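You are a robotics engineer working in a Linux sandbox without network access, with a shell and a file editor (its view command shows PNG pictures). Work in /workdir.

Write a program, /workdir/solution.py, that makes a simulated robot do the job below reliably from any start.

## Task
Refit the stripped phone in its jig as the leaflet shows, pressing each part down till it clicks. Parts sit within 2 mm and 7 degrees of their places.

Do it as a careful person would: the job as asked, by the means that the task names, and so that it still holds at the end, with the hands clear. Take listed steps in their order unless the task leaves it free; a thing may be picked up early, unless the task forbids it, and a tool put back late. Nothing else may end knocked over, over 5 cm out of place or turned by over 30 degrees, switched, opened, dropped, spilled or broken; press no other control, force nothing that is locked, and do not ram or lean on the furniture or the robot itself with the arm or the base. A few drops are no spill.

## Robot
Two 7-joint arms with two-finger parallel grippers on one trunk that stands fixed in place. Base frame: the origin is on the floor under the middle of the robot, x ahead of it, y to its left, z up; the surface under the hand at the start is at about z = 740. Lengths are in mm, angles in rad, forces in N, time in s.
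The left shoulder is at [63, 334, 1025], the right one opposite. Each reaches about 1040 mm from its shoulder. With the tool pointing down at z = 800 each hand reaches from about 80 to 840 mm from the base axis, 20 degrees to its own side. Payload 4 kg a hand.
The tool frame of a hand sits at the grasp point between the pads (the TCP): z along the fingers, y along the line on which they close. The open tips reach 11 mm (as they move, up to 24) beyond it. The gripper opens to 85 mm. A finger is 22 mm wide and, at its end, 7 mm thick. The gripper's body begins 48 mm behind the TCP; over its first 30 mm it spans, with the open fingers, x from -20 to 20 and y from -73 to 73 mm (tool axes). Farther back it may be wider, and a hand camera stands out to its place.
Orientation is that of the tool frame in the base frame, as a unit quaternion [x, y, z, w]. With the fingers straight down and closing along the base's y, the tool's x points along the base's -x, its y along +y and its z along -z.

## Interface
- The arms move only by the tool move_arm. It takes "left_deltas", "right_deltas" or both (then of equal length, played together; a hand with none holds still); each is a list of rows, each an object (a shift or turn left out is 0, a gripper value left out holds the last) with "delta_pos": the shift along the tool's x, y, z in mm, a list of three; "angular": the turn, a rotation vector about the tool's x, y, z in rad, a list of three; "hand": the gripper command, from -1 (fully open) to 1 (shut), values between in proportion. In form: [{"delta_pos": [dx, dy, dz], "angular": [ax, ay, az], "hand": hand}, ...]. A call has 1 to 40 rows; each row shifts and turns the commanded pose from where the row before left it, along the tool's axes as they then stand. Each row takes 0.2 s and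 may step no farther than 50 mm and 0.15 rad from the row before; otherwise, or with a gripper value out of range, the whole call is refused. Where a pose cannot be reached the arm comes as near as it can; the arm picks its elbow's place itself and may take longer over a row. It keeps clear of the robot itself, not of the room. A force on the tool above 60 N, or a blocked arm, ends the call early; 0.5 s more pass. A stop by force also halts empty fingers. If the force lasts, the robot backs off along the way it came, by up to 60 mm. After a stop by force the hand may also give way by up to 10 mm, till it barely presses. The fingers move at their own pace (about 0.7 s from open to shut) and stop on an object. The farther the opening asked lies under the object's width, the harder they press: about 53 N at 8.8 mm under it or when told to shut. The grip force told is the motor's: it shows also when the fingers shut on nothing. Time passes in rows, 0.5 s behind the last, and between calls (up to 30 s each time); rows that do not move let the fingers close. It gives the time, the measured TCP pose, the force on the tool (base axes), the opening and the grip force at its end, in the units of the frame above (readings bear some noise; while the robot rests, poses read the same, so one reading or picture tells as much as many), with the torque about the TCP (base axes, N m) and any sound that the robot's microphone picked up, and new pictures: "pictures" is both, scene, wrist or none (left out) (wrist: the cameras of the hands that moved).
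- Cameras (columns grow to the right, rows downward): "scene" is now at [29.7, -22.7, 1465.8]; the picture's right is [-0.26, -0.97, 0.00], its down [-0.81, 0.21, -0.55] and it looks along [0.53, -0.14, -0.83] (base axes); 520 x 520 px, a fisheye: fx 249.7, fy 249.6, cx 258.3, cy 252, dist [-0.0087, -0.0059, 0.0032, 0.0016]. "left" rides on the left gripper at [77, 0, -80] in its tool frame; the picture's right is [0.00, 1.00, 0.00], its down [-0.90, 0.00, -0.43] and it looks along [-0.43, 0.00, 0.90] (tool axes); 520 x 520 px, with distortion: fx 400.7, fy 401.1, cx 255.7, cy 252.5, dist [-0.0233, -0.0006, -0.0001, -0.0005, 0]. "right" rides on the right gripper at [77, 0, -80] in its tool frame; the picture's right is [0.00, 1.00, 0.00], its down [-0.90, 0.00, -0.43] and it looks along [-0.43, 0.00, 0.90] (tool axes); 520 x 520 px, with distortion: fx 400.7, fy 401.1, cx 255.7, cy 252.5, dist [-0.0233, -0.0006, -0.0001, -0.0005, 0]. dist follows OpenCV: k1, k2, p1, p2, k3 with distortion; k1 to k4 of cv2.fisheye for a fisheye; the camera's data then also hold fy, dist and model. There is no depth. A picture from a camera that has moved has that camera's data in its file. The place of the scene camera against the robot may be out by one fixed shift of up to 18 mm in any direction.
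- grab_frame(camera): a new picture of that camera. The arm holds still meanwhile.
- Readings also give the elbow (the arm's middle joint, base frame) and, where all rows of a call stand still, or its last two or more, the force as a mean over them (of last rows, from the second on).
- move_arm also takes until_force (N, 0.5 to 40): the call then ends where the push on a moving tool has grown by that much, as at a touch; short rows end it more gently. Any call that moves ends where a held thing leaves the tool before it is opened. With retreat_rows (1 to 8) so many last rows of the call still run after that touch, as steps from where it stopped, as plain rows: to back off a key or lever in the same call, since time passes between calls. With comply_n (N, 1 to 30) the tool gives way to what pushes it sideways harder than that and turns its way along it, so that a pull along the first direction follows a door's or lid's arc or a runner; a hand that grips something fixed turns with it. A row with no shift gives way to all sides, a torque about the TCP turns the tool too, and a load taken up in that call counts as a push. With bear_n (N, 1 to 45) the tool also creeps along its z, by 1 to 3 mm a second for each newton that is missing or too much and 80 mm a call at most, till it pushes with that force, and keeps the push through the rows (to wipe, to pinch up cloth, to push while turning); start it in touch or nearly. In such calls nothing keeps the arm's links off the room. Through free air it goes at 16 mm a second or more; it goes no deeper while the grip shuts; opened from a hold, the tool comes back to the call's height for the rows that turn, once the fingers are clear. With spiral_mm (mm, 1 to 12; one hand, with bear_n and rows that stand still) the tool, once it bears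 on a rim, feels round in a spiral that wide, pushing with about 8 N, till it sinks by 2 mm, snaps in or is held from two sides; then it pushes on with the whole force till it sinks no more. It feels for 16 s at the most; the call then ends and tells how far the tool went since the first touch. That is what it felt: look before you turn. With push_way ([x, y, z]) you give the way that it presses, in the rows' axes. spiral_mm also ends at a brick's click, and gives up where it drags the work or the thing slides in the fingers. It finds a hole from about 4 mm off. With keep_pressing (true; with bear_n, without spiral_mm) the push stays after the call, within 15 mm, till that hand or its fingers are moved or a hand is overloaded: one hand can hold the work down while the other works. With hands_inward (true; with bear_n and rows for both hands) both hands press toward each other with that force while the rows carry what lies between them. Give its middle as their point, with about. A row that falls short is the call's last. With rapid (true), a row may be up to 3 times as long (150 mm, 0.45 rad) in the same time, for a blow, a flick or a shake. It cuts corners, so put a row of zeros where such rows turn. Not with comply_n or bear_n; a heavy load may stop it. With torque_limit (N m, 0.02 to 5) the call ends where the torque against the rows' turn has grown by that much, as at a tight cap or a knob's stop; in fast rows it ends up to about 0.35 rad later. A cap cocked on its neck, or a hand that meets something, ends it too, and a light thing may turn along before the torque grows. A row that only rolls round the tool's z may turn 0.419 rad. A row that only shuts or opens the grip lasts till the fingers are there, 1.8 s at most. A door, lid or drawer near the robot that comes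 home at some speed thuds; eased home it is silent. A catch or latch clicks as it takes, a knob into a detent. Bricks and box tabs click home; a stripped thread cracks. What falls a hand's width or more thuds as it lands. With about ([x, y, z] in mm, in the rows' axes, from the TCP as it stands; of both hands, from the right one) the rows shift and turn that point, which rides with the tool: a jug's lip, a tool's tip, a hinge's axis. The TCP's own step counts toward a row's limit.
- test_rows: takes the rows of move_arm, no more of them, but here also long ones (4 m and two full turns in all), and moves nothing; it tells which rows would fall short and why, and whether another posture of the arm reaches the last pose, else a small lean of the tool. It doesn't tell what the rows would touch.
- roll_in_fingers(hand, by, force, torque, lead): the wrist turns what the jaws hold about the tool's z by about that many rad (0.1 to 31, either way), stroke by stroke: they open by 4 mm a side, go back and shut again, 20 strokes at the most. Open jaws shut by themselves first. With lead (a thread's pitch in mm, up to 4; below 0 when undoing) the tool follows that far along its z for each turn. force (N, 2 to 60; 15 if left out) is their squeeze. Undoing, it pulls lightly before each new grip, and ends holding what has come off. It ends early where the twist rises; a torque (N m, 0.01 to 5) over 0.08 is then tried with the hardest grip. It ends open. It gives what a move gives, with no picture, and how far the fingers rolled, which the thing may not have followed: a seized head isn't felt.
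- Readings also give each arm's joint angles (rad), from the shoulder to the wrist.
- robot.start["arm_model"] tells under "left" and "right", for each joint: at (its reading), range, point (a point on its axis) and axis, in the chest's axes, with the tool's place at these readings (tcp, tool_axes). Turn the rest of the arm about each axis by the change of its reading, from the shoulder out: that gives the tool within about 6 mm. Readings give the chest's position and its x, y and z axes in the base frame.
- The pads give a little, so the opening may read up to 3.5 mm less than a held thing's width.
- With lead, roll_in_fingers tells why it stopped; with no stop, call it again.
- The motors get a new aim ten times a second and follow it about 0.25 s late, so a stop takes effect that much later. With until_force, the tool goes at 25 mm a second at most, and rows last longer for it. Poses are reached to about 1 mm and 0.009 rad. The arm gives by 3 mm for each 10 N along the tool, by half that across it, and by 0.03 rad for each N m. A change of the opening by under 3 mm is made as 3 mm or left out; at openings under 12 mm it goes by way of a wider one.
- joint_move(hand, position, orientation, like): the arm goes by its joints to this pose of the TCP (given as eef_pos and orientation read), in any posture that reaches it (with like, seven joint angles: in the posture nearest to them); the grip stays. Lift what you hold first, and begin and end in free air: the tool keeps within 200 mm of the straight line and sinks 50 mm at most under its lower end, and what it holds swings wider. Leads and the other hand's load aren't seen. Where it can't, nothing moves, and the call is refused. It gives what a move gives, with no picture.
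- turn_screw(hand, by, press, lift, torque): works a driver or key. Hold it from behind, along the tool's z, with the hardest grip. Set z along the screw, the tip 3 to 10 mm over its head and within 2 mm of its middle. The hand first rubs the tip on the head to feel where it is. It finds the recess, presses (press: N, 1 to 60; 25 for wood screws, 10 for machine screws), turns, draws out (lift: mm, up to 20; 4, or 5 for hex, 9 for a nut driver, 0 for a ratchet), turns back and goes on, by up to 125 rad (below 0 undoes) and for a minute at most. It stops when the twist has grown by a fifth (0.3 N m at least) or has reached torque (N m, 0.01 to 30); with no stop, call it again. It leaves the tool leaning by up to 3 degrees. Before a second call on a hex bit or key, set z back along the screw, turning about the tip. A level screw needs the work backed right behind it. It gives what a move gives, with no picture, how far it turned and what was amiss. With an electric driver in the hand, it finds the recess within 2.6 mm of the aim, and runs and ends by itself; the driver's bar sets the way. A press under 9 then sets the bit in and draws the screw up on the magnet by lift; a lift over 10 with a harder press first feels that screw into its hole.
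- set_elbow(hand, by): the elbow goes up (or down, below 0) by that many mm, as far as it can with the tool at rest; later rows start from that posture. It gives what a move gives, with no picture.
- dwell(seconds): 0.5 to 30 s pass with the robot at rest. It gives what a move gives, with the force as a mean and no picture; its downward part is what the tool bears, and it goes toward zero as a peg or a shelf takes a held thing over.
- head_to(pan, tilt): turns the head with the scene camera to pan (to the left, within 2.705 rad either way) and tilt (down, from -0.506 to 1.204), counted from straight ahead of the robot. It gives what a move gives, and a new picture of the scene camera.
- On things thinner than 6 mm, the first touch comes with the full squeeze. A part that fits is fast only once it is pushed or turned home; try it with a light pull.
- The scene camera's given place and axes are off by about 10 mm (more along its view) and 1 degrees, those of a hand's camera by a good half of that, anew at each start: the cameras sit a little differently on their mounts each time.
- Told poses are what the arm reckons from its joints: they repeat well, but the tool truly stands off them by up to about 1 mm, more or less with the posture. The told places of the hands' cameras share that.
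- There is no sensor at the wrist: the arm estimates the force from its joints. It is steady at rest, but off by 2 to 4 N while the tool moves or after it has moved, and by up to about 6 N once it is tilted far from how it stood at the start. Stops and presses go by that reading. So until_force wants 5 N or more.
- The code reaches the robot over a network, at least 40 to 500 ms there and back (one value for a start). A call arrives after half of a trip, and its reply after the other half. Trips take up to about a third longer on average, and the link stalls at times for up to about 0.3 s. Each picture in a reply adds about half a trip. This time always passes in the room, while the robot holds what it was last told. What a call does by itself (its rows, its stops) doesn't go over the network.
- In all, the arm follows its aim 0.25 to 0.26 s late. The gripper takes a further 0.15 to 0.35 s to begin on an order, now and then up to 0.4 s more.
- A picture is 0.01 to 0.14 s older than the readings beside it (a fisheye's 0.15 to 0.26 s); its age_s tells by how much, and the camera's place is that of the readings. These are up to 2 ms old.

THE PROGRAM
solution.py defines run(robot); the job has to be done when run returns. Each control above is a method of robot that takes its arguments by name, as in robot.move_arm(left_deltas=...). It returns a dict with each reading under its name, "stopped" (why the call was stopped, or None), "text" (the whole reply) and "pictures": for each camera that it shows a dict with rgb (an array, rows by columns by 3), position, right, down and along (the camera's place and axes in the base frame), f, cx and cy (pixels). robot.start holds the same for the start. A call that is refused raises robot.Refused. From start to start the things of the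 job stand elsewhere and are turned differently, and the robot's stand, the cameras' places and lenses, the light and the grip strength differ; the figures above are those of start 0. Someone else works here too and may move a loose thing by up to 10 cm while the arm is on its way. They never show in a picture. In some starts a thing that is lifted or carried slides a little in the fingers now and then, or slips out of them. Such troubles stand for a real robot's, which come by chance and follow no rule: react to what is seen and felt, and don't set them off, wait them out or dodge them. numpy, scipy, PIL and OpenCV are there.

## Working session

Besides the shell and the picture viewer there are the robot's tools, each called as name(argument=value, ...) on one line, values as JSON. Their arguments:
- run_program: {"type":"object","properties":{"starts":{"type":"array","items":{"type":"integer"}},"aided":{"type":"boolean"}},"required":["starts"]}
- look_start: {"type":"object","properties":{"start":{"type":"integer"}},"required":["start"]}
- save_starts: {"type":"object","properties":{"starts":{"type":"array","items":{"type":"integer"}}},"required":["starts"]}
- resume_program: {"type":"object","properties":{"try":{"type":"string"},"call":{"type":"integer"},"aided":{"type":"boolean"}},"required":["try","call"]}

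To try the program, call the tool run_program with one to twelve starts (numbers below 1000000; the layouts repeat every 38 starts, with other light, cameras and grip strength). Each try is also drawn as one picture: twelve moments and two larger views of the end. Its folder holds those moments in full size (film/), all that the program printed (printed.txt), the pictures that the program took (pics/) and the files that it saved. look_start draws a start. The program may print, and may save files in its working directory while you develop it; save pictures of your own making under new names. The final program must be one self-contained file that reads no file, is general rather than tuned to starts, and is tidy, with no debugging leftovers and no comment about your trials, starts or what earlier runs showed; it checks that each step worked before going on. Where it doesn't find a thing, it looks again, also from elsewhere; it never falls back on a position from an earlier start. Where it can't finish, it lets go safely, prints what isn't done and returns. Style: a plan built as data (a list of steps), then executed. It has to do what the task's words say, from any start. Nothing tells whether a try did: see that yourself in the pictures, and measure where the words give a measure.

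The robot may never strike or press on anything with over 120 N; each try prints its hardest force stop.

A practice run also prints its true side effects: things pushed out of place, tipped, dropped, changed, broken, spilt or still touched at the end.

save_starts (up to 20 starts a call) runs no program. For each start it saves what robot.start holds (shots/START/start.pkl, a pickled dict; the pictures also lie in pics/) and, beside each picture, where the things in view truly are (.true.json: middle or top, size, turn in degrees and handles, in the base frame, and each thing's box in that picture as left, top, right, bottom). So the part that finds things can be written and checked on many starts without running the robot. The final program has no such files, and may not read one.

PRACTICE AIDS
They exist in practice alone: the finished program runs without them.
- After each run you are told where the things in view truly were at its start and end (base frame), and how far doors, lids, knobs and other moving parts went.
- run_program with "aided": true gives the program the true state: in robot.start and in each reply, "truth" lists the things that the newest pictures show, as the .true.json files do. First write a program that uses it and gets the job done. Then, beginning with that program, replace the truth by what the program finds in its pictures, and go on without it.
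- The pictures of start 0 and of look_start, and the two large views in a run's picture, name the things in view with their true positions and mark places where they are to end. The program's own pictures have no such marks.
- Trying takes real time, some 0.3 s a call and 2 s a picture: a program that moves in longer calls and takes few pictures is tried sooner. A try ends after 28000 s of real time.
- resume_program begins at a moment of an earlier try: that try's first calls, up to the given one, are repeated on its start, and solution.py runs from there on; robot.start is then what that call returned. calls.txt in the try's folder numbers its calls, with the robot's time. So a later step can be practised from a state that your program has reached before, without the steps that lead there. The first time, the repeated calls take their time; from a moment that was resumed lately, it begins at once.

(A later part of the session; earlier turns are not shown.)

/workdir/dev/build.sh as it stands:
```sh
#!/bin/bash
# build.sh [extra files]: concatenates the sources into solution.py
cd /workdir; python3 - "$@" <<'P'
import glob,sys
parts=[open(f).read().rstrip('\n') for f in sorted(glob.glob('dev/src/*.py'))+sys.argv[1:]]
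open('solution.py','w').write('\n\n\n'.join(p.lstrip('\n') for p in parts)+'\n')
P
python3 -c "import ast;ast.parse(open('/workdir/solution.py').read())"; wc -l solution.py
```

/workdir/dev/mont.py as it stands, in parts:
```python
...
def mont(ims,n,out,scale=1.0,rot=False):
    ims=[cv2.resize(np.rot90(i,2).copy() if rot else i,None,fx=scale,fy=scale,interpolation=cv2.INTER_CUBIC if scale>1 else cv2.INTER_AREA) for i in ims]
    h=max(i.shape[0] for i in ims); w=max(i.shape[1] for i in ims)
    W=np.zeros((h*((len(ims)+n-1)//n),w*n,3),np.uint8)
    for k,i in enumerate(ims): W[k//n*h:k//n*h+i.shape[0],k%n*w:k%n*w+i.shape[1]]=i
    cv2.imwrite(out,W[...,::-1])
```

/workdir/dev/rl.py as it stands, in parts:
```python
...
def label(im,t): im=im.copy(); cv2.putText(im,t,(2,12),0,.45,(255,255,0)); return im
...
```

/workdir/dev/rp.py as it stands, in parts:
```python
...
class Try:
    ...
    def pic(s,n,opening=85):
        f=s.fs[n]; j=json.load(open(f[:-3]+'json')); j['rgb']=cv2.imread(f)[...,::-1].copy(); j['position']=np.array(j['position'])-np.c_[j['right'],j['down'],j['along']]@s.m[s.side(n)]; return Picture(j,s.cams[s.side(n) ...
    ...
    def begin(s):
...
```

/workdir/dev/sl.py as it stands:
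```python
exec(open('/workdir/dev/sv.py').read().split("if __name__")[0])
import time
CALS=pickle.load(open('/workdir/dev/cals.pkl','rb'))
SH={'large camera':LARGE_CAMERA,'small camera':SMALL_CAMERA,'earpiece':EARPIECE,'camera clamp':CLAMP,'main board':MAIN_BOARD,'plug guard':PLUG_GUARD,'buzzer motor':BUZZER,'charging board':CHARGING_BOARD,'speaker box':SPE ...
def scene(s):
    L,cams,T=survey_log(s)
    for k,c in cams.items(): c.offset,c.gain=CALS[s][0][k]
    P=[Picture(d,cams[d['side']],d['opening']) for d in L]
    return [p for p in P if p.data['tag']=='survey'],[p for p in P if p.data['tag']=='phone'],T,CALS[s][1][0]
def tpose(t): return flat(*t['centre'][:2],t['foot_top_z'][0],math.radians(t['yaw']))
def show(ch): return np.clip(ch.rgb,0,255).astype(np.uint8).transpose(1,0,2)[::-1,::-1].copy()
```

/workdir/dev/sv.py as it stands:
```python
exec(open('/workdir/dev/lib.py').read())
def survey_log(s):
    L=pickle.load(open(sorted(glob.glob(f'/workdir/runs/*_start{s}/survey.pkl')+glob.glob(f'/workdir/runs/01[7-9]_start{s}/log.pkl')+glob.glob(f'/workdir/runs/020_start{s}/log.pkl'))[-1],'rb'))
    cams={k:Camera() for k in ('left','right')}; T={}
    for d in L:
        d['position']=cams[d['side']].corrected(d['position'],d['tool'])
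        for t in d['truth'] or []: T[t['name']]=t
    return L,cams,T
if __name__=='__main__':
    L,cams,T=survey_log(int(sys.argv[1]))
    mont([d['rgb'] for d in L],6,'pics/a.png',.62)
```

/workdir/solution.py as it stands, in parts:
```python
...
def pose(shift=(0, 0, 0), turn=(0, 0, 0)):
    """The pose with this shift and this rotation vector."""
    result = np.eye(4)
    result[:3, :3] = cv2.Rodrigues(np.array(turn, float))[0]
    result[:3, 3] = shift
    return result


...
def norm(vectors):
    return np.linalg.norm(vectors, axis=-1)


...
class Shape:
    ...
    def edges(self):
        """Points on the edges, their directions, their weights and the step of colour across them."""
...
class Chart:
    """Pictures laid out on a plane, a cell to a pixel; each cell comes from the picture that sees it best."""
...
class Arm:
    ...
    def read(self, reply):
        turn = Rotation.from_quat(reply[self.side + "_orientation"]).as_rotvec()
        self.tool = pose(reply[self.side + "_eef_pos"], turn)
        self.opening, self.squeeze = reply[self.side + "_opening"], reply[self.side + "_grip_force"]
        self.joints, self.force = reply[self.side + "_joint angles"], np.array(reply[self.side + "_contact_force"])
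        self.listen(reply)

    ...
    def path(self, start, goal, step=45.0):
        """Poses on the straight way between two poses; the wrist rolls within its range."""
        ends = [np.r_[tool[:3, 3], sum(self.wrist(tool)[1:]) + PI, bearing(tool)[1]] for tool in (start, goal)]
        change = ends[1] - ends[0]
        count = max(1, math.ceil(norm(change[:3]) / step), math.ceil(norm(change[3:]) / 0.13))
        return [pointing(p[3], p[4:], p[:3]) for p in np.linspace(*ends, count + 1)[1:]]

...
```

```bash
cd /workdir; dev/build.sh; awk 'length>120' solution.py | wc -l; python3 - <<'E'
import numpy as np
a={};b={}
exec(open('/workdir/dev/solution_v8.py').read(),a); exec(open('/workdir/solution.py').read(),b)
for k,v in a.items():
    if type(v).__name__=='Shape' and k!='LEAFLET':
        d=abs(v.edges[3]-b[k].edges[3]).max(1); 
        if d.max()>1e-6: print(k,(d>1e-6).sum(),len(d))
E
python3 dev/t_lead.py buzzer 045_start321 045_start327 028_start93 028_start99 035_start207 037_start251; diff dev/solution_v8.py solution.py
```

```text
1893 solution.py
0
BUZZER 42 166
045_start321 buzzer t 29 0.43@693/t90 0.39@1/t30 0.36@609/t90
028_start93 buzzer t 29 0.64@701/t90 0.31@3/t0
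035_start207 buzzer t 29 0.42@1/t33 0.42@649/t162 0.41@707/t90
buzzer 6 true [0.31 0.33 0.39 0.52] false [0.41 0.43 0.64] s 54.19016309579214
99a100,109
> def colour_step(colour, beside):
>     """Which way the colour changes across an edge, if known; next to metal, which may look dark, only its hue."""
>     if beside is None:
>         return np.zeros(3)
>     change = np.subtract(COLOURS[colour][0], COLOURS[beside][0])
>     if "silver" in (colour, beside) and np.ptp(change) > 40:
>         change = change - change.mean()
>     return change / norm(change)
> 
> 
209,210c219
<                     change = np.subtract(COLOURS[piece.colour][0], COLOURS[beside][0]) if beside else np.zeros(3)
<                     rows.append([*place, piece.high, *along, 0, 1.0, *change / max(norm(change), 1e-9)])
---
>                     rows.append([*place, piece.high, *along, 0, 1.0, *colour_step(piece.colour, beside)])
364c373
< LEAFLET = Shape(*[block("paper", (-213, 213), (0.51 * z - 5, 200), (z, z + 6)) for z in range(0, 270, 6)])
---
> LEAFLET = Shape(*[block("paper", (-212, 212), (0.51 * z - 5, 200), (z, z + 6)) for z in range(0, 270, 6)])
435c444
< MOST_MOVES, MOST_SEARCHES = 30, 4     # for one part
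---
> MOST_MOVES, MOST_SEARCHES = 36, 6     # for one part
916,917c925,928
<                 finds = distinct(sorted(finds, key=lambda find: -find.score))
<                 self.leads[shape] = [find for find, least in zip(finds, (0.2, 0.3, 0.35)) if find.score > least]
---
>                 finds.sort(key=lambda find: -find.score)
>                 upright = [find for find in finds if tilt_of(find.place) < 0.8]     # its colours vouch for such a find
>                 finds = distinct(finds[:1] + upright[:1] + finds)
>                 self.leads[shape] = [find for find, least in zip(finds, (0.2, 0.22, 0.33)) if find.score > least]
977a989
>         self.leads[shape], self.missed[shape] = [], []
1029c1041,1043
<         self.loose[shape], self.leads[shape], self.missed[shape] = place, [], []
---
>         self.loose[shape] = place
>         if score > 0.55:
>             self.leads[shape], self.missed[shape] = [], []
1213c1227
< STEEP_PITCHES = (1.0, 1.25, -0.8, -1.05)     # only for laying a part down so that it turns over
---
> STEEP_PITCHES = (1.0, 1.25, -0.8, -1.05)     # to lay a part down so that it turns over, or to reach into a corner
1337c1351
<     for yaw, pitch in product(COMPASS, PITCHES[:7]) if ends else []:
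---
>     for yaw, pitch in product(COMPASS, PITCHES[:7] + STEEP_PITCHES[:1]) if ends else []:
1339c1353,1355
<         on_top = raised(pose(top) @ ends_at, own.lift(carry(pose(top) @ ends_at, skin)))
---
>         short = 0.3 * shape.size.min() * (pitch in STEEP_PITCHES)     # in a corner, the part's near side will do
>         on_top = pose(carry(flat(*top, yaw), (short, 0, 0))) @ ends_at
>         on_top = raised(on_top, own.lift(carry(on_top, skin)))
1450a1467,1471
> # Where to look from, in order of choice: ahead of, beside and over the place at which a move begins.
> VIEW_SHIFTS = ((0, 0, 0), (-50, 0, 0), (-30, 35, 10), (-30, -35, 10), (0, 45, 15), (0, -45, 15), (35, 0, 20),
>                (0, 0, 40), (-80, 0, 10))
> 
> 
1587,1589c1608,1609
<         others = [pose(ahead @ shift) @ over for shift in ((-50, 0, 0), (-30, 35, 10), (-30, -35, 10), (0, 45, 15),
<                                                            (0, -45, 15), (35, 0, 20), (0, 0, 40))]
<         others = [other for other in others if arm.reaches(other) and relief.lift(carry(other, skin)) < -3]
---
>         views = [pose(ahead @ shift) @ over for shift in VIEW_SHIFTS]
>         views = [view for view in views if arm.reaches(view) and relief.lift(carry(view, skin)) < -3] or [over]
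1591c1611
<         for view in others[:1] + [over]:
---
>         for view in reversed(views[:2]):
```

```bash
cd /workdir; python3 dev/t_surv.py 028_start93 035_start207 2>&1 | head -8; cp -r dev/src dev/src_v9; cp solution.py dev/solution_v9.py
```

```text
035_start207 246s boards 0.3 0.5 leaflet [2. 2.]
   main board t9 ranks [0, 4]: 0.41@0 0.22@199(491.6,97.6,752.6 y60.0 t0)
   buzzer t29 ranks [1]: 0.44@114(660.9,-305.9,753.2 y-87.7 t90) 0.42@1 0.40@538(604.8,184.7,754.5 y-34.1 t147)
small camera    true [0.45 0.48 0.53] false [0.28 0.28 0.28]
large camera    true [0.88 0.88 0.89] false [0.34 0.35 0.36]
buzzer          true [0.42 0.43 0.44] false [0.22 0.36 0.44]
earpiece        true [0.52 0.57 0.66] false [0. 0. 0.]
main board      true [0.41 0.43 0.46] false [0.26 0.28 0.3 ]
```

run_program(starts=[318,321,328,329,330,331,332,333,334,335,336,337])

```text
start 318: the program ran to its end; ended at 1144 s after 613 calls; force stops 0; side effects: none; picture: runs/046_start318/film.png
truly, at the start (base frame, mm): large camera middle [671.0, 180.0, 755.0], turned -90.0 degrees; small camera middle [441.0, 130.0, 743.0], turned 117.0 degrees; earpiece middle [427.0, 69.0, 742.0], turned -58.0 degrees; camera clamp middle [611.0, 285.0, 755.0], turned -90.0 degrees; main board middle [471.0, -18.0, 742.0], turned -166.0 degrees; plug guard middle [799.0, 315.0, 743.0], turned 81.0 degrees; buzzer motor middle [789.0, -242.0, 742.0], turned -103.0 degrees; charging board middle [484.0, -152.0, 746.0], turned 113.0 degrees; speaker box middle [483.0, -317.0, 755.0], turned -87.0 degrees; flat battery pack middle [550.0, -218.0, 754.0], turned -87.0 degrees; ribbon link middle [619.0, -244.0, 754.0], turned -87.0 degrees; beige module board middle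 [534.0, -249.0, 746.0], turned -87.0 degrees; grey module board middle [616.0, 240.0, 746.0], turned -90.0 degrees; stripped phone middle [626.0, -5.0, 762.0], turned -90.0 degrees
truly, at the end (base frame, mm): large camera middle [648.0, 56.0, 764.0], turned -90.0 degrees; small camera middle [648.0, 39.0, 763.0], turned 90.0 degrees; earpiece middle [613.0, 66.0, 763.0], turned -91.0 degrees; camera clamp middle [648.0, 48.0, 765.0], turned -90.0 degrees; main board middle [611.0, 41.0, 762.0], turned -90.0 degrees; plug guard middle [607.0, 29.0, 764.0], turned 90.0 degrees; buzzer motor middle [629.0, -64.0, 763.0], turned -91.0 degrees; charging board middle [607.0, -64.0, 762.0], turned -89.0 degrees; flat battery pack middle [626.0, -13.0, 763.0], turned -90.0 degrees; ribbon link middle [607.0, -15.0, 764.0], turned -90.0 degrees; beige module board middle [534.0, -249.0, 746.0], turned -87.0 degrees; grey module board middle [616.0, 240.0, 746.0], turned -90.0 degrees; stripped phone middle [626.0, -4.0, 762.0], turned -90.0 degrees
small camera: clicked home
large camera: clicked home
buzzer: clicked home
earpiece: clicked home
main board: clicked home
camera clamp: clicked home
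speaker: clicked home
charging board: clicked home
battery: clicked home
ribbon: clicked home
plug guard: clicked home

start 321: the program ran to its end; ended at 1641 s after 835 calls; force stops 0; side effects: none; picture: runs/046_start321/film.png
truly, at the start (base frame, mm): large camera middle [541.0, 82.0, 755.0], turned -122.0 degrees; small camera middle [570.0, 175.0, 748.0], turned 107.0 degrees; earpiece middle [485.0, 208.0, 747.0], turned -163.0 degrees; camera clamp middle [545.0, 203.0, 755.0], turned -122.0 degrees; main board middle [528.0, 293.0, 745.0], turned 3.0 degrees; plug guard middle [595.0, 352.0, 743.0], turned 14.0 degrees; buzzer motor middle [773.0, -326.0, 747.0], turned 5.0 degrees; charging board middle [624.0, -253.0, 747.0], turned 132.0 degrees; speaker box middle [615.0, -379.0, 755.0], turned -84.0 degrees; flat battery pack middle [678.0, -278.0, 754.0], turned -84.0 degrees; ribbon link middle [748.0, -301.0, 754.0], turned -84.0 degrees; grey module board middle [526.0, 162.0, 746.0], turned -122.0 degrees; beige module board middle [663.0, -309.0, 746.0], turned -84.0 degrees; stripped phone middle [676.0, -55.0, 762.0], turned -90.0 degrees
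truly, at the end (base frame, mm): large camera middle [698.0, 6.0, 764.0], turned -91.0 degrees; small camera middle [698.0, -11.0, 763.0], turned 91.0 degrees; earpiece middle [663.0, 16.0, 763.0], turned -90.0 degrees; camera clamp middle [698.0, -2.0, 765.0], turned -90.0 degrees; main board middle [661.0, -9.0, 762.0], turned -90.0 degrees; plug guard middle [657.0, -20.0, 764.0], turned 90.0 degrees; buzzer motor middle [679.0, -114.0, 763.0], turned -90.0 degrees; charging board middle [657.0, -114.0, 763.0], turned -91.0 degrees; flat battery pack middle [676.0, -63.0, 763.0], turned -90.0 degrees; ribbon link middle [657.0, -64.0, 764.0], turned -90.0 degrees; grey module board middle [526.0, 162.0, 746.0], turned -122.0 degrees; beige module board middle [664.0, -310.0, 746.0], turned -85.0 degrees; stripped phone middle [676.0, -54.0, 762.0], turned -90.0 degrees
small camera: clicked home
large camera: clicked home
buzzer: the part is not in the fingers
buzzer: the part is not in the fingers
buzzer: clicked home
earpiece: clicked home
main board: clicked home
camera clamp: clicked home
speaker: clicked home
charging board: something is in the way of the fingers
charging board: something is in the way of the fingers
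charging board: something is in the way of the fingers
charging board: the fingers do not touch down where they should
charging board: clicked home
battery: clicked home
ribbon: clicked home
plug guard: clicked home

start 328: the program ran to its end; ended at 868 s after 513 calls; force stops 0; side effects: none; picture: runs/046_start328/film.png
truly, at the start (base frame, mm): large camera middle [678.0, 171.0, 755.0], turned -85.0 degrees; small camera middle [476.0, 244.0, 743.0], turned 30.0 degrees; earpiece middle [614.0, 397.0, 742.0], turned -169.0 degrees; camera clamp middle [610.0, 271.0, 755.0], turned -85.0 degrees; main board middle [735.0, 364.0, 742.0], turned -16.0 degrees; plug guard middle [562.0, 160.0, 748.0], turned -112.0 degrees; buzzer motor middle [738.0, -143.0, 742.0], turned -103.0 degrees; charging board middle [731.0, -236.0, 742.0], turned 79.0 degrees; speaker box middle [452.0, -332.0, 755.0], turned -106.0 degrees; flat battery pack middle [549.0, -261.0, 754.0], turned -106.0 degrees; ribbon link middle [605.0, -308.0, 754.0], turned -106.0 degrees; beige module board middle [523.0, -285.0, 746.0], turned -106.0 degrees; grey module board middle [618.0, 227.0, 746.0], turned -85.0 degrees; stripped phone middle [626.0, -5.0, 762.0], turned -90.0 degrees; refit leaflet middle [897.0, 70.0, 873.0], turned -83.0 degrees
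truly, at the end (base frame, mm): large camera middle [648.0, 55.0, 764.0], turned -90.0 degrees; small camera middle [648.0, 38.0, 763.0], turned 0.0 degrees; earpiece middle [613.0, 66.0, 763.0], turned -90.0 degrees; camera clamp middle [648.0, 48.0, 765.0], turned -90.0 degrees; main board middle [611.0, 41.0, 762.0], turned -91.0 degrees; plug guard middle [607.0, 29.0, 764.0], turned -91.0 degrees; buzzer motor middle [629.0, -65.0, 763.0], turned -90.0 degrees; charging board middle [607.0, -65.0, 763.0], turned -90.0 degrees; flat battery pack middle [626.0, -14.0, 763.0], turned -90.0 degrees; ribbon link middle [607.0, -15.0, 764.0], turned -90.0 degrees; beige module board middle [523.0, -285.0, 746.0], turned -106.0 degrees; grey module board middle [618.0, 227.0, 746.0], turned -85.0 degrees; stripped phone middle [626.0, -5.0, 762.0], turned -90.0 degrees
small camera: clicked home
large camera: clicked home
buzzer: clicked home
earpiece: clicked home
main board: clicked home
camera clamp: clicked home
speaker: clicked home
charging board: clicked home
battery: clicked home
ribbon: clicked home
plug guard: clicked home

start 329: the program ran to its end; ended at 915 s after 540 calls; force stops 0; side effects: none; picture: runs/046_start329/film.png
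truly, at the start (base frame, mm): large camera middle [767.0, 244.0, 755.0], turned -94.0 degrees; small camera middle [711.0, 45.0, 743.0], turned -15.0 degrees; earpiece middle [517.0, 198.0, 742.0], turned -23.0 degrees; main board middle [630.0, 292.0, 747.0], turned 144.0 degrees; plug guard middle [499.0, 120.0, 743.0], turned -161.0 degrees; buzzer motor middle [570.0, -316.0, 747.0], turned -149.0 degrees; charging board middle [514.0, -12.0, 742.0], turned 29.0 degrees; speaker box middle [526.0, -287.0, 755.0], turned -97.0 degrees; flat battery pack middle [609.0, -201.0, 754.0], turned -97.0 degrees; ribbon link middle [672.0, -238.0, 754.0], turned -97.0 degrees; beige module board middle [588.0, -228.0, 746.0], turned -97.0 degrees; stripped phone middle [626.0, 45.0, 762.0], turned -90.0 degrees; refit leaflet middle [845.0, -69.0, 873.0], turned -92.0 degrees
truly, at the end (base frame, mm): large camera middle [648.0, 105.0, 764.0], turned -88.0 degrees; small camera middle [648.0, 88.0, 763.0], turned -1.0 degrees; earpiece middle [613.0, 116.0, 763.0], turned -91.0 degrees; camera clamp middle [648.0, 98.0, 765.0], turned -90.0 degrees; main board middle [611.0, 91.0, 762.0], turned -89.0 degrees; buzzer motor middle [629.0, -15.0, 763.0], turned -90.0 degrees; charging board middle [607.0, -15.0, 762.0], turned -91.0 degrees; flat battery pack middle [626.0, 36.0, 763.0], turned -90.0 degrees; ribbon link middle [607.0, 35.0, 764.0], turned -90.0 degrees; beige module board middle [588.0, -228.0, 746.0], turned -97.0 degrees; grey module board middle [717.0, 307.0, 746.0], turned -94.0 degrees; stripped phone middle [626.0, 45.0, 762.0], turned -90.0 degrees
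small camera: clicked home
large camera: clicked home
buzzer: clicked home
earpiece: clicked home
main board: clicked home
camera clamp: clicked home
speaker: clicked home
charging board: clicked home
battery: clicked home
ribbon: clicked home
plug guard: clicked home

start 330: the program ran to its end; ended at 1026 s after 558 calls; force stops 0; side effects: none; picture: runs/046_start330/film.png
truly, at the start (base frame, mm): large camera middle [657.0, 339.0, 755.0], turned -68.0 degrees; small camera middle [491.0, 179.0, 743.0], turned -134.0 degrees; earpiece middle [748.0, 250.0, 742.0], turned 129.0 degrees; camera clamp middle [563.0, 415.0, 755.0], turned -68.0 degrees; main board middle [494.0, 315.0, 745.0], turned 154.0 degrees; plug guard middle [560.0, 363.0, 748.0], turned 147.0 degrees; buzzer motor middle [491.0, 99.0, 742.0], turned -165.0 degrees; charging board middle [864.0, -128.0, 742.0], turned 83.0 degrees; speaker box middle [519.0, -243.0, 755.0], turned -103.0 degrees; flat battery pack middle [612.0, -167.0, 754.0], turned -103.0 degrees; ribbon link middle [670.0, -211.0, 754.0], turned -103.0 degrees; grey module board middle [584.0, 375.0, 746.0], turned -68.0 degrees; beige module board middle [588.0, -192.0, 746.0], turned -103.0 degrees; stripped phone middle [626.0, 95.0, 762.0], turned -90.0 degrees
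truly, at the end (base frame, mm): large camera middle [648.0, 155.0, 764.0], turned -91.0 degrees; small camera middle [648.0, 138.0, 763.0], turned -90.0 degrees; earpiece middle [613.0, 166.0, 763.0], turned 91.0 degrees; camera clamp middle [648.0, 147.0, 765.0], turned -91.0 degrees; main board middle [611.0, 140.0, 762.0], turned -90.0 degrees; plug guard middle [607.0, 129.0, 764.0], turned 90.0 degrees; buzzer motor middle [629.0, 35.0, 763.0], turned -89.0 degrees; charging board middle [607.0, 35.0, 762.0], turned -90.0 degrees; speaker box middle [648.0, 35.0, 763.0], turned -90.0 degrees; flat battery pack middle [626.0, 86.0, 763.0], turned -90.0 degrees; ribbon link middle [607.0, 85.0, 764.0], turned -90.0 degrees; grey module board middle [584.0, 375.0, 746.0], turned -68.0 degrees; beige module board middle [588.0, -192.0, 746.0], turned -103.0 degrees; stripped phone middle [626.0, 95.0, 762.0], turned -90.0 degrees
small camera: clicked home
large camera: clicked home
buzzer: clicked home
earpiece: clicked home
main board: clicked home
camera clamp: clicked home
speaker: clicked home
charging board: clicked home
battery: clicked home
ribbon: clicked home
plug guard: clicked home

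start 331: the program ran to its end; ended at 1436 s after 756 calls; force stops 0; side effects: none; picture: runs/046_start331/film.png
truly, at the start (base frame, mm): large camera middle [592.0, 168.0, 755.0], turned -119.0 degrees; small camera middle [540.0, 46.0, 743.0], turned 36.0 degrees; earpiece middle [792.0, 289.0, 742.0], turned -152.0 degrees; camera clamp middle [591.0, 289.0, 755.0], turned -119.0 degrees; main board middle [493.0, 266.0, 747.0], turned -173.0 degrees; plug guard middle [768.0, 246.0, 743.0], turned 33.0 degrees; buzzer motor middle [534.0, 159.0, 742.0], turned -27.0 degrees; charging board middle [419.0, -99.0, 742.0], turned -84.0 degrees; speaker box middle [443.0, -314.0, 755.0], turned -88.0 degrees; flat battery pack middle [512.0, -217.0, 754.0], turned -88.0 degrees; ribbon link middle [580.0, -244.0, 754.0], turned -88.0 degrees; beige module board middle [495.0, -247.0, 746.0], turned -88.0 degrees; grey module board middle [574.0, 248.0, 746.0], turned -119.0 degrees; stripped phone middle [626.0, -5.0, 762.0], turned -90.0 degrees; refit leaflet middle [868.0, -41.0, 873.0], turned -98.0 degrees
truly, at the end (base frame, mm): large camera middle [648.0, 55.0, 764.0], turned -90.0 degrees; small camera middle [648.0, 38.0, 763.0], turned 0.0 degrees; earpiece middle [613.0, 66.0, 763.0], turned -90.0 degrees; camera clamp middle [648.0, 47.0, 765.0], turned -90.0 degrees; main board middle [612.0, 40.0, 762.0], turned -90.0 degrees; plug guard middle [608.0, 29.0, 764.0], turned -91.0 degrees; buzzer motor middle [629.0, -65.0, 763.0], turned -91.0 degrees; charging board middle [607.0, -65.0, 762.0], turned -91.0 degrees; speaker box middle [648.0, -65.0, 763.0], turned -90.0 degrees; flat battery pack middle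 [626.0, -14.0, 763.0], turned -90.0 degrees; ribbon link middle [608.0, -15.0, 764.0], turned -91.0 degrees; beige module board middle [495.0, -247.0, 746.0], turned -88.0 degrees; grey module board middle [574.0, 248.0, 746.0], turned -119.0 degrees; stripped phone middle [626.0, -5.0, 762.0], turned -90.0 degrees
small camera: clicked home
large camera: the left arm: stopped in row 4 (left hand): the held thing left the tool; the commanded pose is now the measured one
large camera: clicked home
buzzer: clicked home
earpiece: clicked home
main board: the part is not in the fingers
main board: clicked home
camera clamp: clicked home
speaker: clicked home
charging board: clicked home
battery: clicked home
ribbon: clicked home
plug guard: clicked home

start 332: the program ran to its end; ended at 971 s after 544 calls; force stops 0; side effects: none; picture: runs/046_start332/film.png
truly, at the start (base frame, mm): large camera middle [553.0, 165.0, 755.0], turned -102.0 degrees; earpiece middle [528.0, -51.0, 742.0], turned 126.0 degrees; camera clamp middle [517.0, 281.0, 755.0], turned -102.0 degrees; main board middle [438.0, 270.0, 747.0], turned -164.0 degrees; plug guard middle [496.0, 18.0, 743.0], turned -79.0 degrees; buzzer motor middle [711.0, 27.0, 742.0], turned 113.0 degrees; charging board middle [714.0, -180.0, 748.0], turned 10.0 degrees; speaker box middle [573.0, -338.0, 755.0], turned -83.0 degrees; flat battery pack middle [633.0, -234.0, 754.0], turned -83.0 degrees; ribbon link middle [704.0, -255.0, 754.0], turned -83.0 degrees; grey module board middle [512.0, 236.0, 746.0], turned -102.0 degrees; stripped phone middle [626.0, -5.0, 762.0], turned -90.0 degrees; beige module board middle [619.0, -266.0, 746.0], turned -83.0 degrees
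truly, at the end (base frame, mm): large camera middle [648.0, 55.0, 764.0], turned -90.0 degrees; small camera middle [648.0, 38.0, 763.0], turned 90.0 degrees; earpiece middle [613.0, 66.0, 763.0], turned 90.0 degrees; camera clamp middle [648.0, 47.0, 765.0], turned -90.0 degrees; main board middle [611.0, 41.0, 762.0], turned -90.0 degrees; buzzer motor middle [629.0, -65.0, 763.0], turned 91.0 degrees; flat battery pack middle [626.0, -14.0, 763.0], turned -90.0 degrees; ribbon link middle [607.0, -15.0, 764.0], turned -90.0 degrees; grey module board middle [512.0, 236.0, 746.0], turned -102.0 degrees; beige module board middle [619.0, -266.0, 746.0], turned -83.0 degrees; stripped phone middle [626.0, -5.0, 762.0], turned -90.0 degrees
small camera: clicked home
large camera: clicked home
buzzer: clicked home
earpiece: clicked home
main board: clicked home
camera clamp: clicked home
speaker: clicked home
charging board: the right arm: stopped in row 3 (right hand): the held thing left the tool; the commanded pose is now the measured one
charging board: clicked home
battery: clicked home
ribbon: clicked home
plug guard: clicked home

start 333: the program ran to its end; ended at 1166 s after 567 calls; force stops 0; side effects: none; picture: runs/046_start333/film.png
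truly, at the start (base frame, mm): large camera middle [649.0, 162.0, 755.0], turned -75.0 degrees; small camera middle [640.0, 402.0, 743.0], turned 35.0 degrees; earpiece middle [734.0, -39.0, 742.0], turned 76.0 degrees; camera clamp middle [564.0, 248.0, 755.0], turned -75.0 degrees; main board middle [665.0, 225.0, 747.0], turned -82.0 degrees; plug guard middle [824.0, 321.0, 743.0], turned -172.0 degrees; buzzer motor middle [725.0, 13.0, 742.0], turned -166.0 degrees; charging board middle [610.0, -254.0, 747.0], turned -100.0 degrees; speaker box middle [570.0, -298.0, 755.0], turned -82.0 degrees; flat battery pack middle [629.0, -194.0, 754.0], turned -82.0 degrees; ribbon link middle [699.0, -214.0, 754.0], turned -82.0 degrees; grey module board middle [581.0, 206.0, 746.0], turned -75.0 degrees; beige module board middle [615.0, -226.0, 746.0], turned -82.0 degrees; stripped phone middle [626.0, -5.0, 762.0], turned -90.0 degrees
truly, at the end (base frame, mm): large camera middle [648.0, 55.0, 764.0], turned -90.0 degrees; small camera middle [648.0, 38.0, 763.0], turned -1.0 degrees; earpiece middle [613.0, 66.0, 763.0], turned 90.0 degrees; camera clamp middle [648.0, 48.0, 765.0], turned -90.0 degrees; main board middle [611.0, 41.0, 762.0], turned -90.0 degrees; plug guard middle [607.0, 29.0, 764.0], turned -91.0 degrees; buzzer motor middle [629.0, -65.0, 763.0], turned -90.0 degrees; charging board middle [607.0, -65.0, 762.0], turned -90.0 degrees; speaker box middle [648.0, -65.0, 763.0], turned -90.0 degrees; flat battery pack middle [626.0, -14.0, 763.0], turned -90.0 degrees; ribbon link middle [607.0, -15.0, 764.0], turned -90.0 degrees; grey module board middle [582.0, 206.0, 746.0], turned -75.0 degrees; beige module board middle [615.0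, -226.0, 746.0], turned -82.0 degrees; stripped phone middle [626.0, -5.0, 762.0], turned -90.0 degrees
small camera: clicked home
large camera: clicked home
buzzer: clicked home
earpiece: clicked home
main board: clicked home
camera clamp: clicked home
speaker: clicked home
charging board: clicked home
battery: clicked home
ribbon: clicked home
plug guard: clicked home

start 334: the program ran to its end; ended at 1155 s after 614 calls; force stops 0; side effects: none; picture: runs/046_start334/film.png
truly, at the start (base frame, mm): large camera middle [662.0, 204.0, 755.0], turned -101.0 degrees; small camera middle [787.0, -87.0, 743.0], turned -103.0 degrees; earpiece middle [727.0, 135.0, 742.0], turned 142.0 degrees; camera clamp middle [623.0, 319.0, 755.0], turned -101.0 degrees; main board middle [891.0, 287.0, 742.0], turned 119.0 degrees; plug guard middle [559.0, -4.0, 743.0], turned -8.0 degrees; buzzer motor middle [555.0, 49.0, 742.0], turned -105.0 degrees; charging board middle [654.0, -183.0, 747.0], turned 152.0 degrees; speaker box middle [618.0, -361.0, 755.0], turned -75.0 degrees; flat battery pack middle [663.0, -250.0, 754.0], turned -75.0 degrees; ribbon link middle [735.0, -261.0, 754.0], turned -75.0 degrees; grey module board middle [620.0, 274.0, 746.0], turned -101.0 degrees; beige module board middle [654.0, -283.0, 746.0], turned -75.0 degrees; stripped phone middle [676.0, -5.0, 762.0], turned -90.0 degrees
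truly, at the end (base frame, mm): large camera middle [698.0, 55.0, 764.0], turned -91.0 degrees; small camera middle [698.0, 38.0, 763.0], turned 0.0 degrees; earpiece middle [663.0, 66.0, 763.0], turned 90.0 degrees; camera clamp middle [698.0, 47.0, 765.0], turned -90.0 degrees; main board middle [661.0, 40.0, 762.0], turned -90.0 degrees; plug guard middle [657.0, 29.0, 764.0], turned -91.0 degrees; buzzer motor middle [679.0, -65.0, 763.0], turned -90.0 degrees; charging board middle [657.0, -65.0, 762.0], turned -91.0 degrees; speaker box middle [698.0, -65.0, 763.0], turned -90.0 degrees; flat battery pack middle [676.0, -14.0, 763.0], turned -90.0 degrees; ribbon link middle [657.0, -15.0, 764.0], turned -90.0 degrees; grey module board middle [620.0, 274.0, 746.0], turned -101.0 degrees; beige module board middle [654.0, -283.0, 746.0], turned -75.0 degrees
small camera: clicked home
large camera: clicked home
buzzer: clicked home
earpiece: clicked home
main board: clicked home
camera clamp: the left arm: stopped in row 8 (left hand): the held thing left the tool; the commanded pose is now the measured one
camera clamp: clicked home
speaker: clicked home
charging board: clicked home
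battery: clicked home
ribbon: clicked home
plug guard: clicked home

start 335: the program ran to its end; ended at 1789 s after 841 calls; force stops 0; side effects: none; picture: runs/046_start335/film.png
truly, at the start (base frame, mm): large camera middle [677.0, 232.0, 755.0], turned -67.0 degrees; small camera middle [778.0, 21.0, 743.0], turned -112.0 degrees; earpiece middle [522.0, 262.0, 747.0], turned -116.0 degrees; camera clamp middle [580.0, 304.0, 755.0], turned -67.0 degrees; main board middle [761.0, 103.0, 742.0], turned -67.0 degrees; plug guard middle [752.0, 284.0, 743.0], turned 131.0 degrees; buzzer motor middle [751.0, -302.0, 747.0], turned -128.0 degrees; charging board middle [456.0, -202.0, 742.0], turned 156.0 degrees; speaker box middle [633.0, -365.0, 755.0], turned -82.0 degrees; flat battery pack middle [693.0, -261.0, 754.0], turned -82.0 degrees; ribbon link middle [763.0, -282.0, 754.0], turned -82.0 degrees; beige module board middle [679.0, -294.0, 746.0], turned -82.0 degrees; grey module board middle [602.0, 265.0, 746.0], turned -67.0 degrees; stripped phone middle [676.0, -5.0, 762.0], turned -90.0 degrees
truly, at the end (base frame, mm): large camera middle [698.0, 55.0, 764.0], turned -89.0 degrees; small camera middle [698.0, 38.0, 763.0], turned -179.0 degrees; earpiece middle [663.0, 66.0, 763.0], turned -89.0 degrees; camera clamp middle [698.0, 48.0, 765.0], turned -90.0 degrees; main board middle [661.0, 41.0, 762.0], turned -90.0 degrees; plug guard middle [657.0, 29.0, 764.0], turned 90.0 degrees; buzzer motor middle [679.0, -65.0, 763.0], turned -90.0 degrees; charging board middle [657.0, -65.0, 762.0], turned -89.0 degrees; speaker box middle [698.0, -65.0, 763.0], turned -90.0 degrees; flat battery pack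 middle [676.0, -14.0, 763.0], turned -90.0 degrees; ribbon link middle [657.0, -15.0, 764.0], turned -90.0 degrees; grey module board middle [602.0, 265.0, 746.0], turned -67.0 degrees; beige module board middle [679.0, -294.0, 746.0], turned -82.0 degrees
small camera: clicked home
large camera: clicked home
buzzer: clicked home
earpiece: clicked home
main board: clicked home
camera clamp: the left arm: stopped in row 12 (left hand): the held thing left the tool; the commanded pose is now the measured one
camera clamp: clicked home
speaker: the right arm: stopped in row 4 (right hand): the held thing left the tool; the commanded pose is now the measured one
speaker: clicked home
charging board: clicked home
battery: clicked home
ribbon: the right arm: stopped in row 6 (right hand): the held thing left the tool; the commanded pose is now the measured one
ribbon: clicked home
plug guard: clicked home

start 336: the program ran to its end; ended at 1171 s after 571 calls; force stops 0; side effects: none; picture: runs/046_start336/film.png
truly, at the start (base frame, mm): large camera middle [573.0, 158.0, 755.0], turned -115.0 degrees; earpiece middle [585.0, 201.0, 747.0], turned -46.0 degrees; camera clamp middle [562.0, 278.0, 755.0], turned -115.0 degrees; main board middle [902.0, 205.0, 742.0], turned -5.0 degrees; plug guard middle [523.0, 64.0, 743.0], turned -172.0 degrees; buzzer motor middle [603.0, -316.0, 747.0], turned -19.0 degrees; charging board middle [596.0, -268.0, 747.0], turned -148.0 degrees; speaker box middle [559.0, -314.0, 755.0], turned -86.0 degrees; flat battery pack middle [625.0, -215.0, 754.0], turned -86.0 degrees; ribbon link middle [694.0, -240.0, 754.0], turned -86.0 degrees; grey module board middle [548.0, 235.0, 746.0], turned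 -115.0 degrees; beige module board middle [609.0, -246.0, 746.0], turned -86.0 degrees; stripped phone middle [676.0, -5.0, 762.0], turned -90.0 degrees
truly, at the end (base frame, mm): large camera middle [698.0, 55.0, 764.0], turned -90.0 degrees; small camera middle [698.0, 38.0, 763.0], turned -180.0 degrees; earpiece middle [663.0, 66.0, 763.0], turned -90.0 degrees; camera clamp middle [698.0, 48.0, 765.0], turned -90.0 degrees; main board middle [661.0, 41.0, 762.0], turned -90.0 degrees; plug guard middle [657.0, 29.0, 764.0], turned -90.0 degrees; buzzer motor middle [679.0, -65.0, 763.0], turned -90.0 degrees; charging board middle [657.0, -65.0, 763.0], turned -90.0 degrees; speaker box middle [698.0, -65.0, 763.0], turned -90.0 degrees; flat battery pack middle [676.0, -14.0, 763.0], turned -91.0 degrees; ribbon link middle [657.0, -15.0, 764.0], turned -90.0 degrees; grey module board middle [548.0, 235.0, 746.0], turned -115.0 degrees; beige module board middle [609.0, -246.0, 746.0], turned -86.0 degrees
small camera: clicked home
large camera: clicked home
buzzer: the right arm: stopped in row 9 (right hand): the held thing left the tool; the commanded pose is now the measured one
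buzzer: clicked home
earpiece: clicked home
main board: clicked home
camera clamp: clicked home
speaker: clicked home
charging board: clicked home
battery: clicked home
ribbon: clicked home
plug guard: clicked home

start 337: the program ran to its end; ended at 1045 s after 513 calls; force stops 0; side effects: none; picture: runs/046_start337/film.png
truly, at the start (base frame, mm): large camera middle [731.0, 171.0, 755.0], turned -86.0 degrees; small camera middle [736.0, 116.0, 743.0], turned -172.0 degrees; earpiece middle [481.0, 249.0, 742.0], turned -141.0 degrees; camera clamp middle [665.0, 272.0, 755.0], turned -86.0 degrees; main board middle [689.0, 361.0, 742.0], turned -177.0 degrees; plug guard middle [531.0, 147.0, 743.0], turned -46.0 degrees; buzzer motor middle [750.0, 45.0, 742.0], turned 148.0 degrees; charging board middle [463.0, -166.0, 742.0], turned 68.0 degrees; speaker box middle [659.0, -370.0, 755.0], turned -76.0 degrees; flat battery pack middle [708.0, -261.0, 754.0], turned -76.0 degrees; ribbon link middle [780.0, -274.0, 754.0], turned -76.0 degrees; grey module board middle [673.0, 228.0, 746.0], turned -86.0 degrees; stripped phone middle [676.0, -5.0, 762.0], turned -90.0 degrees; refit leaflet middle [913.0, 98.0, 873.0], turned -97.0 degrees
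truly, at the end (base frame, mm): large camera middle [698.0, 55.0, 764.0], turned -90.0 degrees; small camera middle [698.0, 38.0, 763.0], turned -180.0 degrees; earpiece middle [663.0, 66.0, 763.0], turned -92.0 degrees; camera clamp middle [698.0, 47.0, 765.0], turned -90.0 degrees; main board middle [661.0, 40.0, 762.0], turned -90.0 degrees; plug guard middle [657.0, 29.0, 764.0], turned -90.0 degrees; buzzer motor middle [679.0, -65.0, 763.0], turned 90.0 degrees; charging board middle [657.0, -65.0, 762.0], turned -91.0 degrees; speaker box middle [697.0, -65.0, 763.0], turned -90.0 degrees; flat battery pack middle [676.0, -14.0, 763.0], turned -90.0 degrees; ribbon link middle [657.0, -15.0, 764.0], turned -90.0 degrees; grey module board middle [673.0, 228.0, 746.0], turned -86.0 degrees; beige module board middle [698.0, -294.0, 746.0], turned -76.0 degrees
small camera: clicked home
large camera: clicked home
buzzer: clicked home
earpiece: clicked home
main board: clicked home
camera clamp: clicked home
speaker: clicked home
charging board: clicked home
battery: clicked home
ribbon: clicked home
plug guard: clicked home
```

```bash
cd /workdir; cmp solution.py dev/solution_v9.py && echo same; cat > dev/v_fin.py <<'E'
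# v_fin.py RUN: the phone from above, pieced together from each try's last close pictures
exec(open('/workdir/dev/rp.py').read())
ims=[]
for d in sorted(glob.glob(f'/workdir/runs/{sys.argv[1]}_start*')):
    t=Try(os.path.basename(d)); b,_=t.begin(); near=[n for n in t.ns if norm(t.pic(n).told[:2,3]-b.phone[:2,3])<140 and t.pic(n).told[2,3]<930] 
    out=None
    for n in near[-2:][::-1]+near[-8:-2][::-1]:
        p=t.pic(n,28); ch=Chart([p],b.phone@pose((0,0,5)),(166,84),0.4)
        if out is None: out,seen=ch.rgb.copy(),ch.seen.copy()
        else: m=ch.seen&~seen; out[m]=ch.rgb[m]; seen|=m
    ims.append(label(np.clip(out,0,255).astype(np.uint8)[::-1],d[-3:]))
mont(ims,3,'/tmp/a.png')
E
python3 dev/v_fin.py 046
```

```text
same
```

View /tmp/a.png

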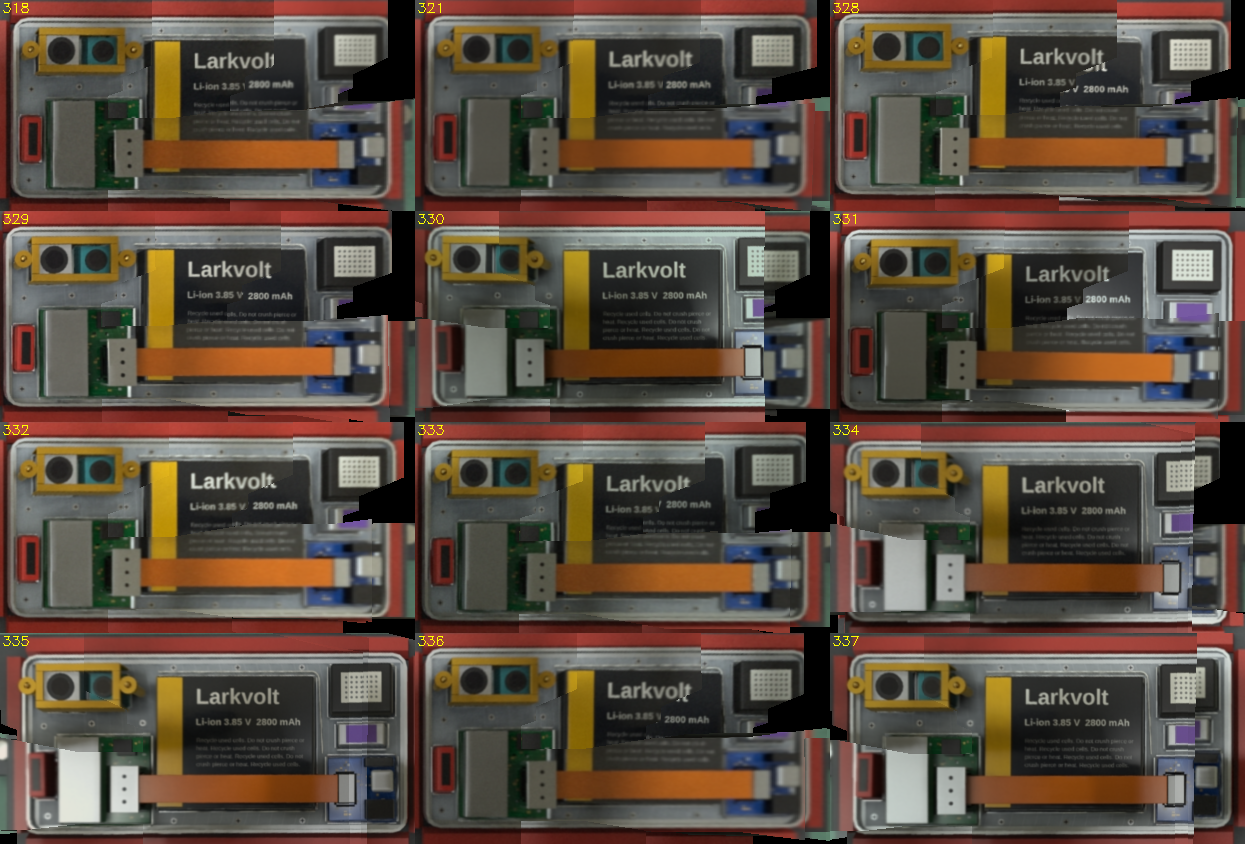

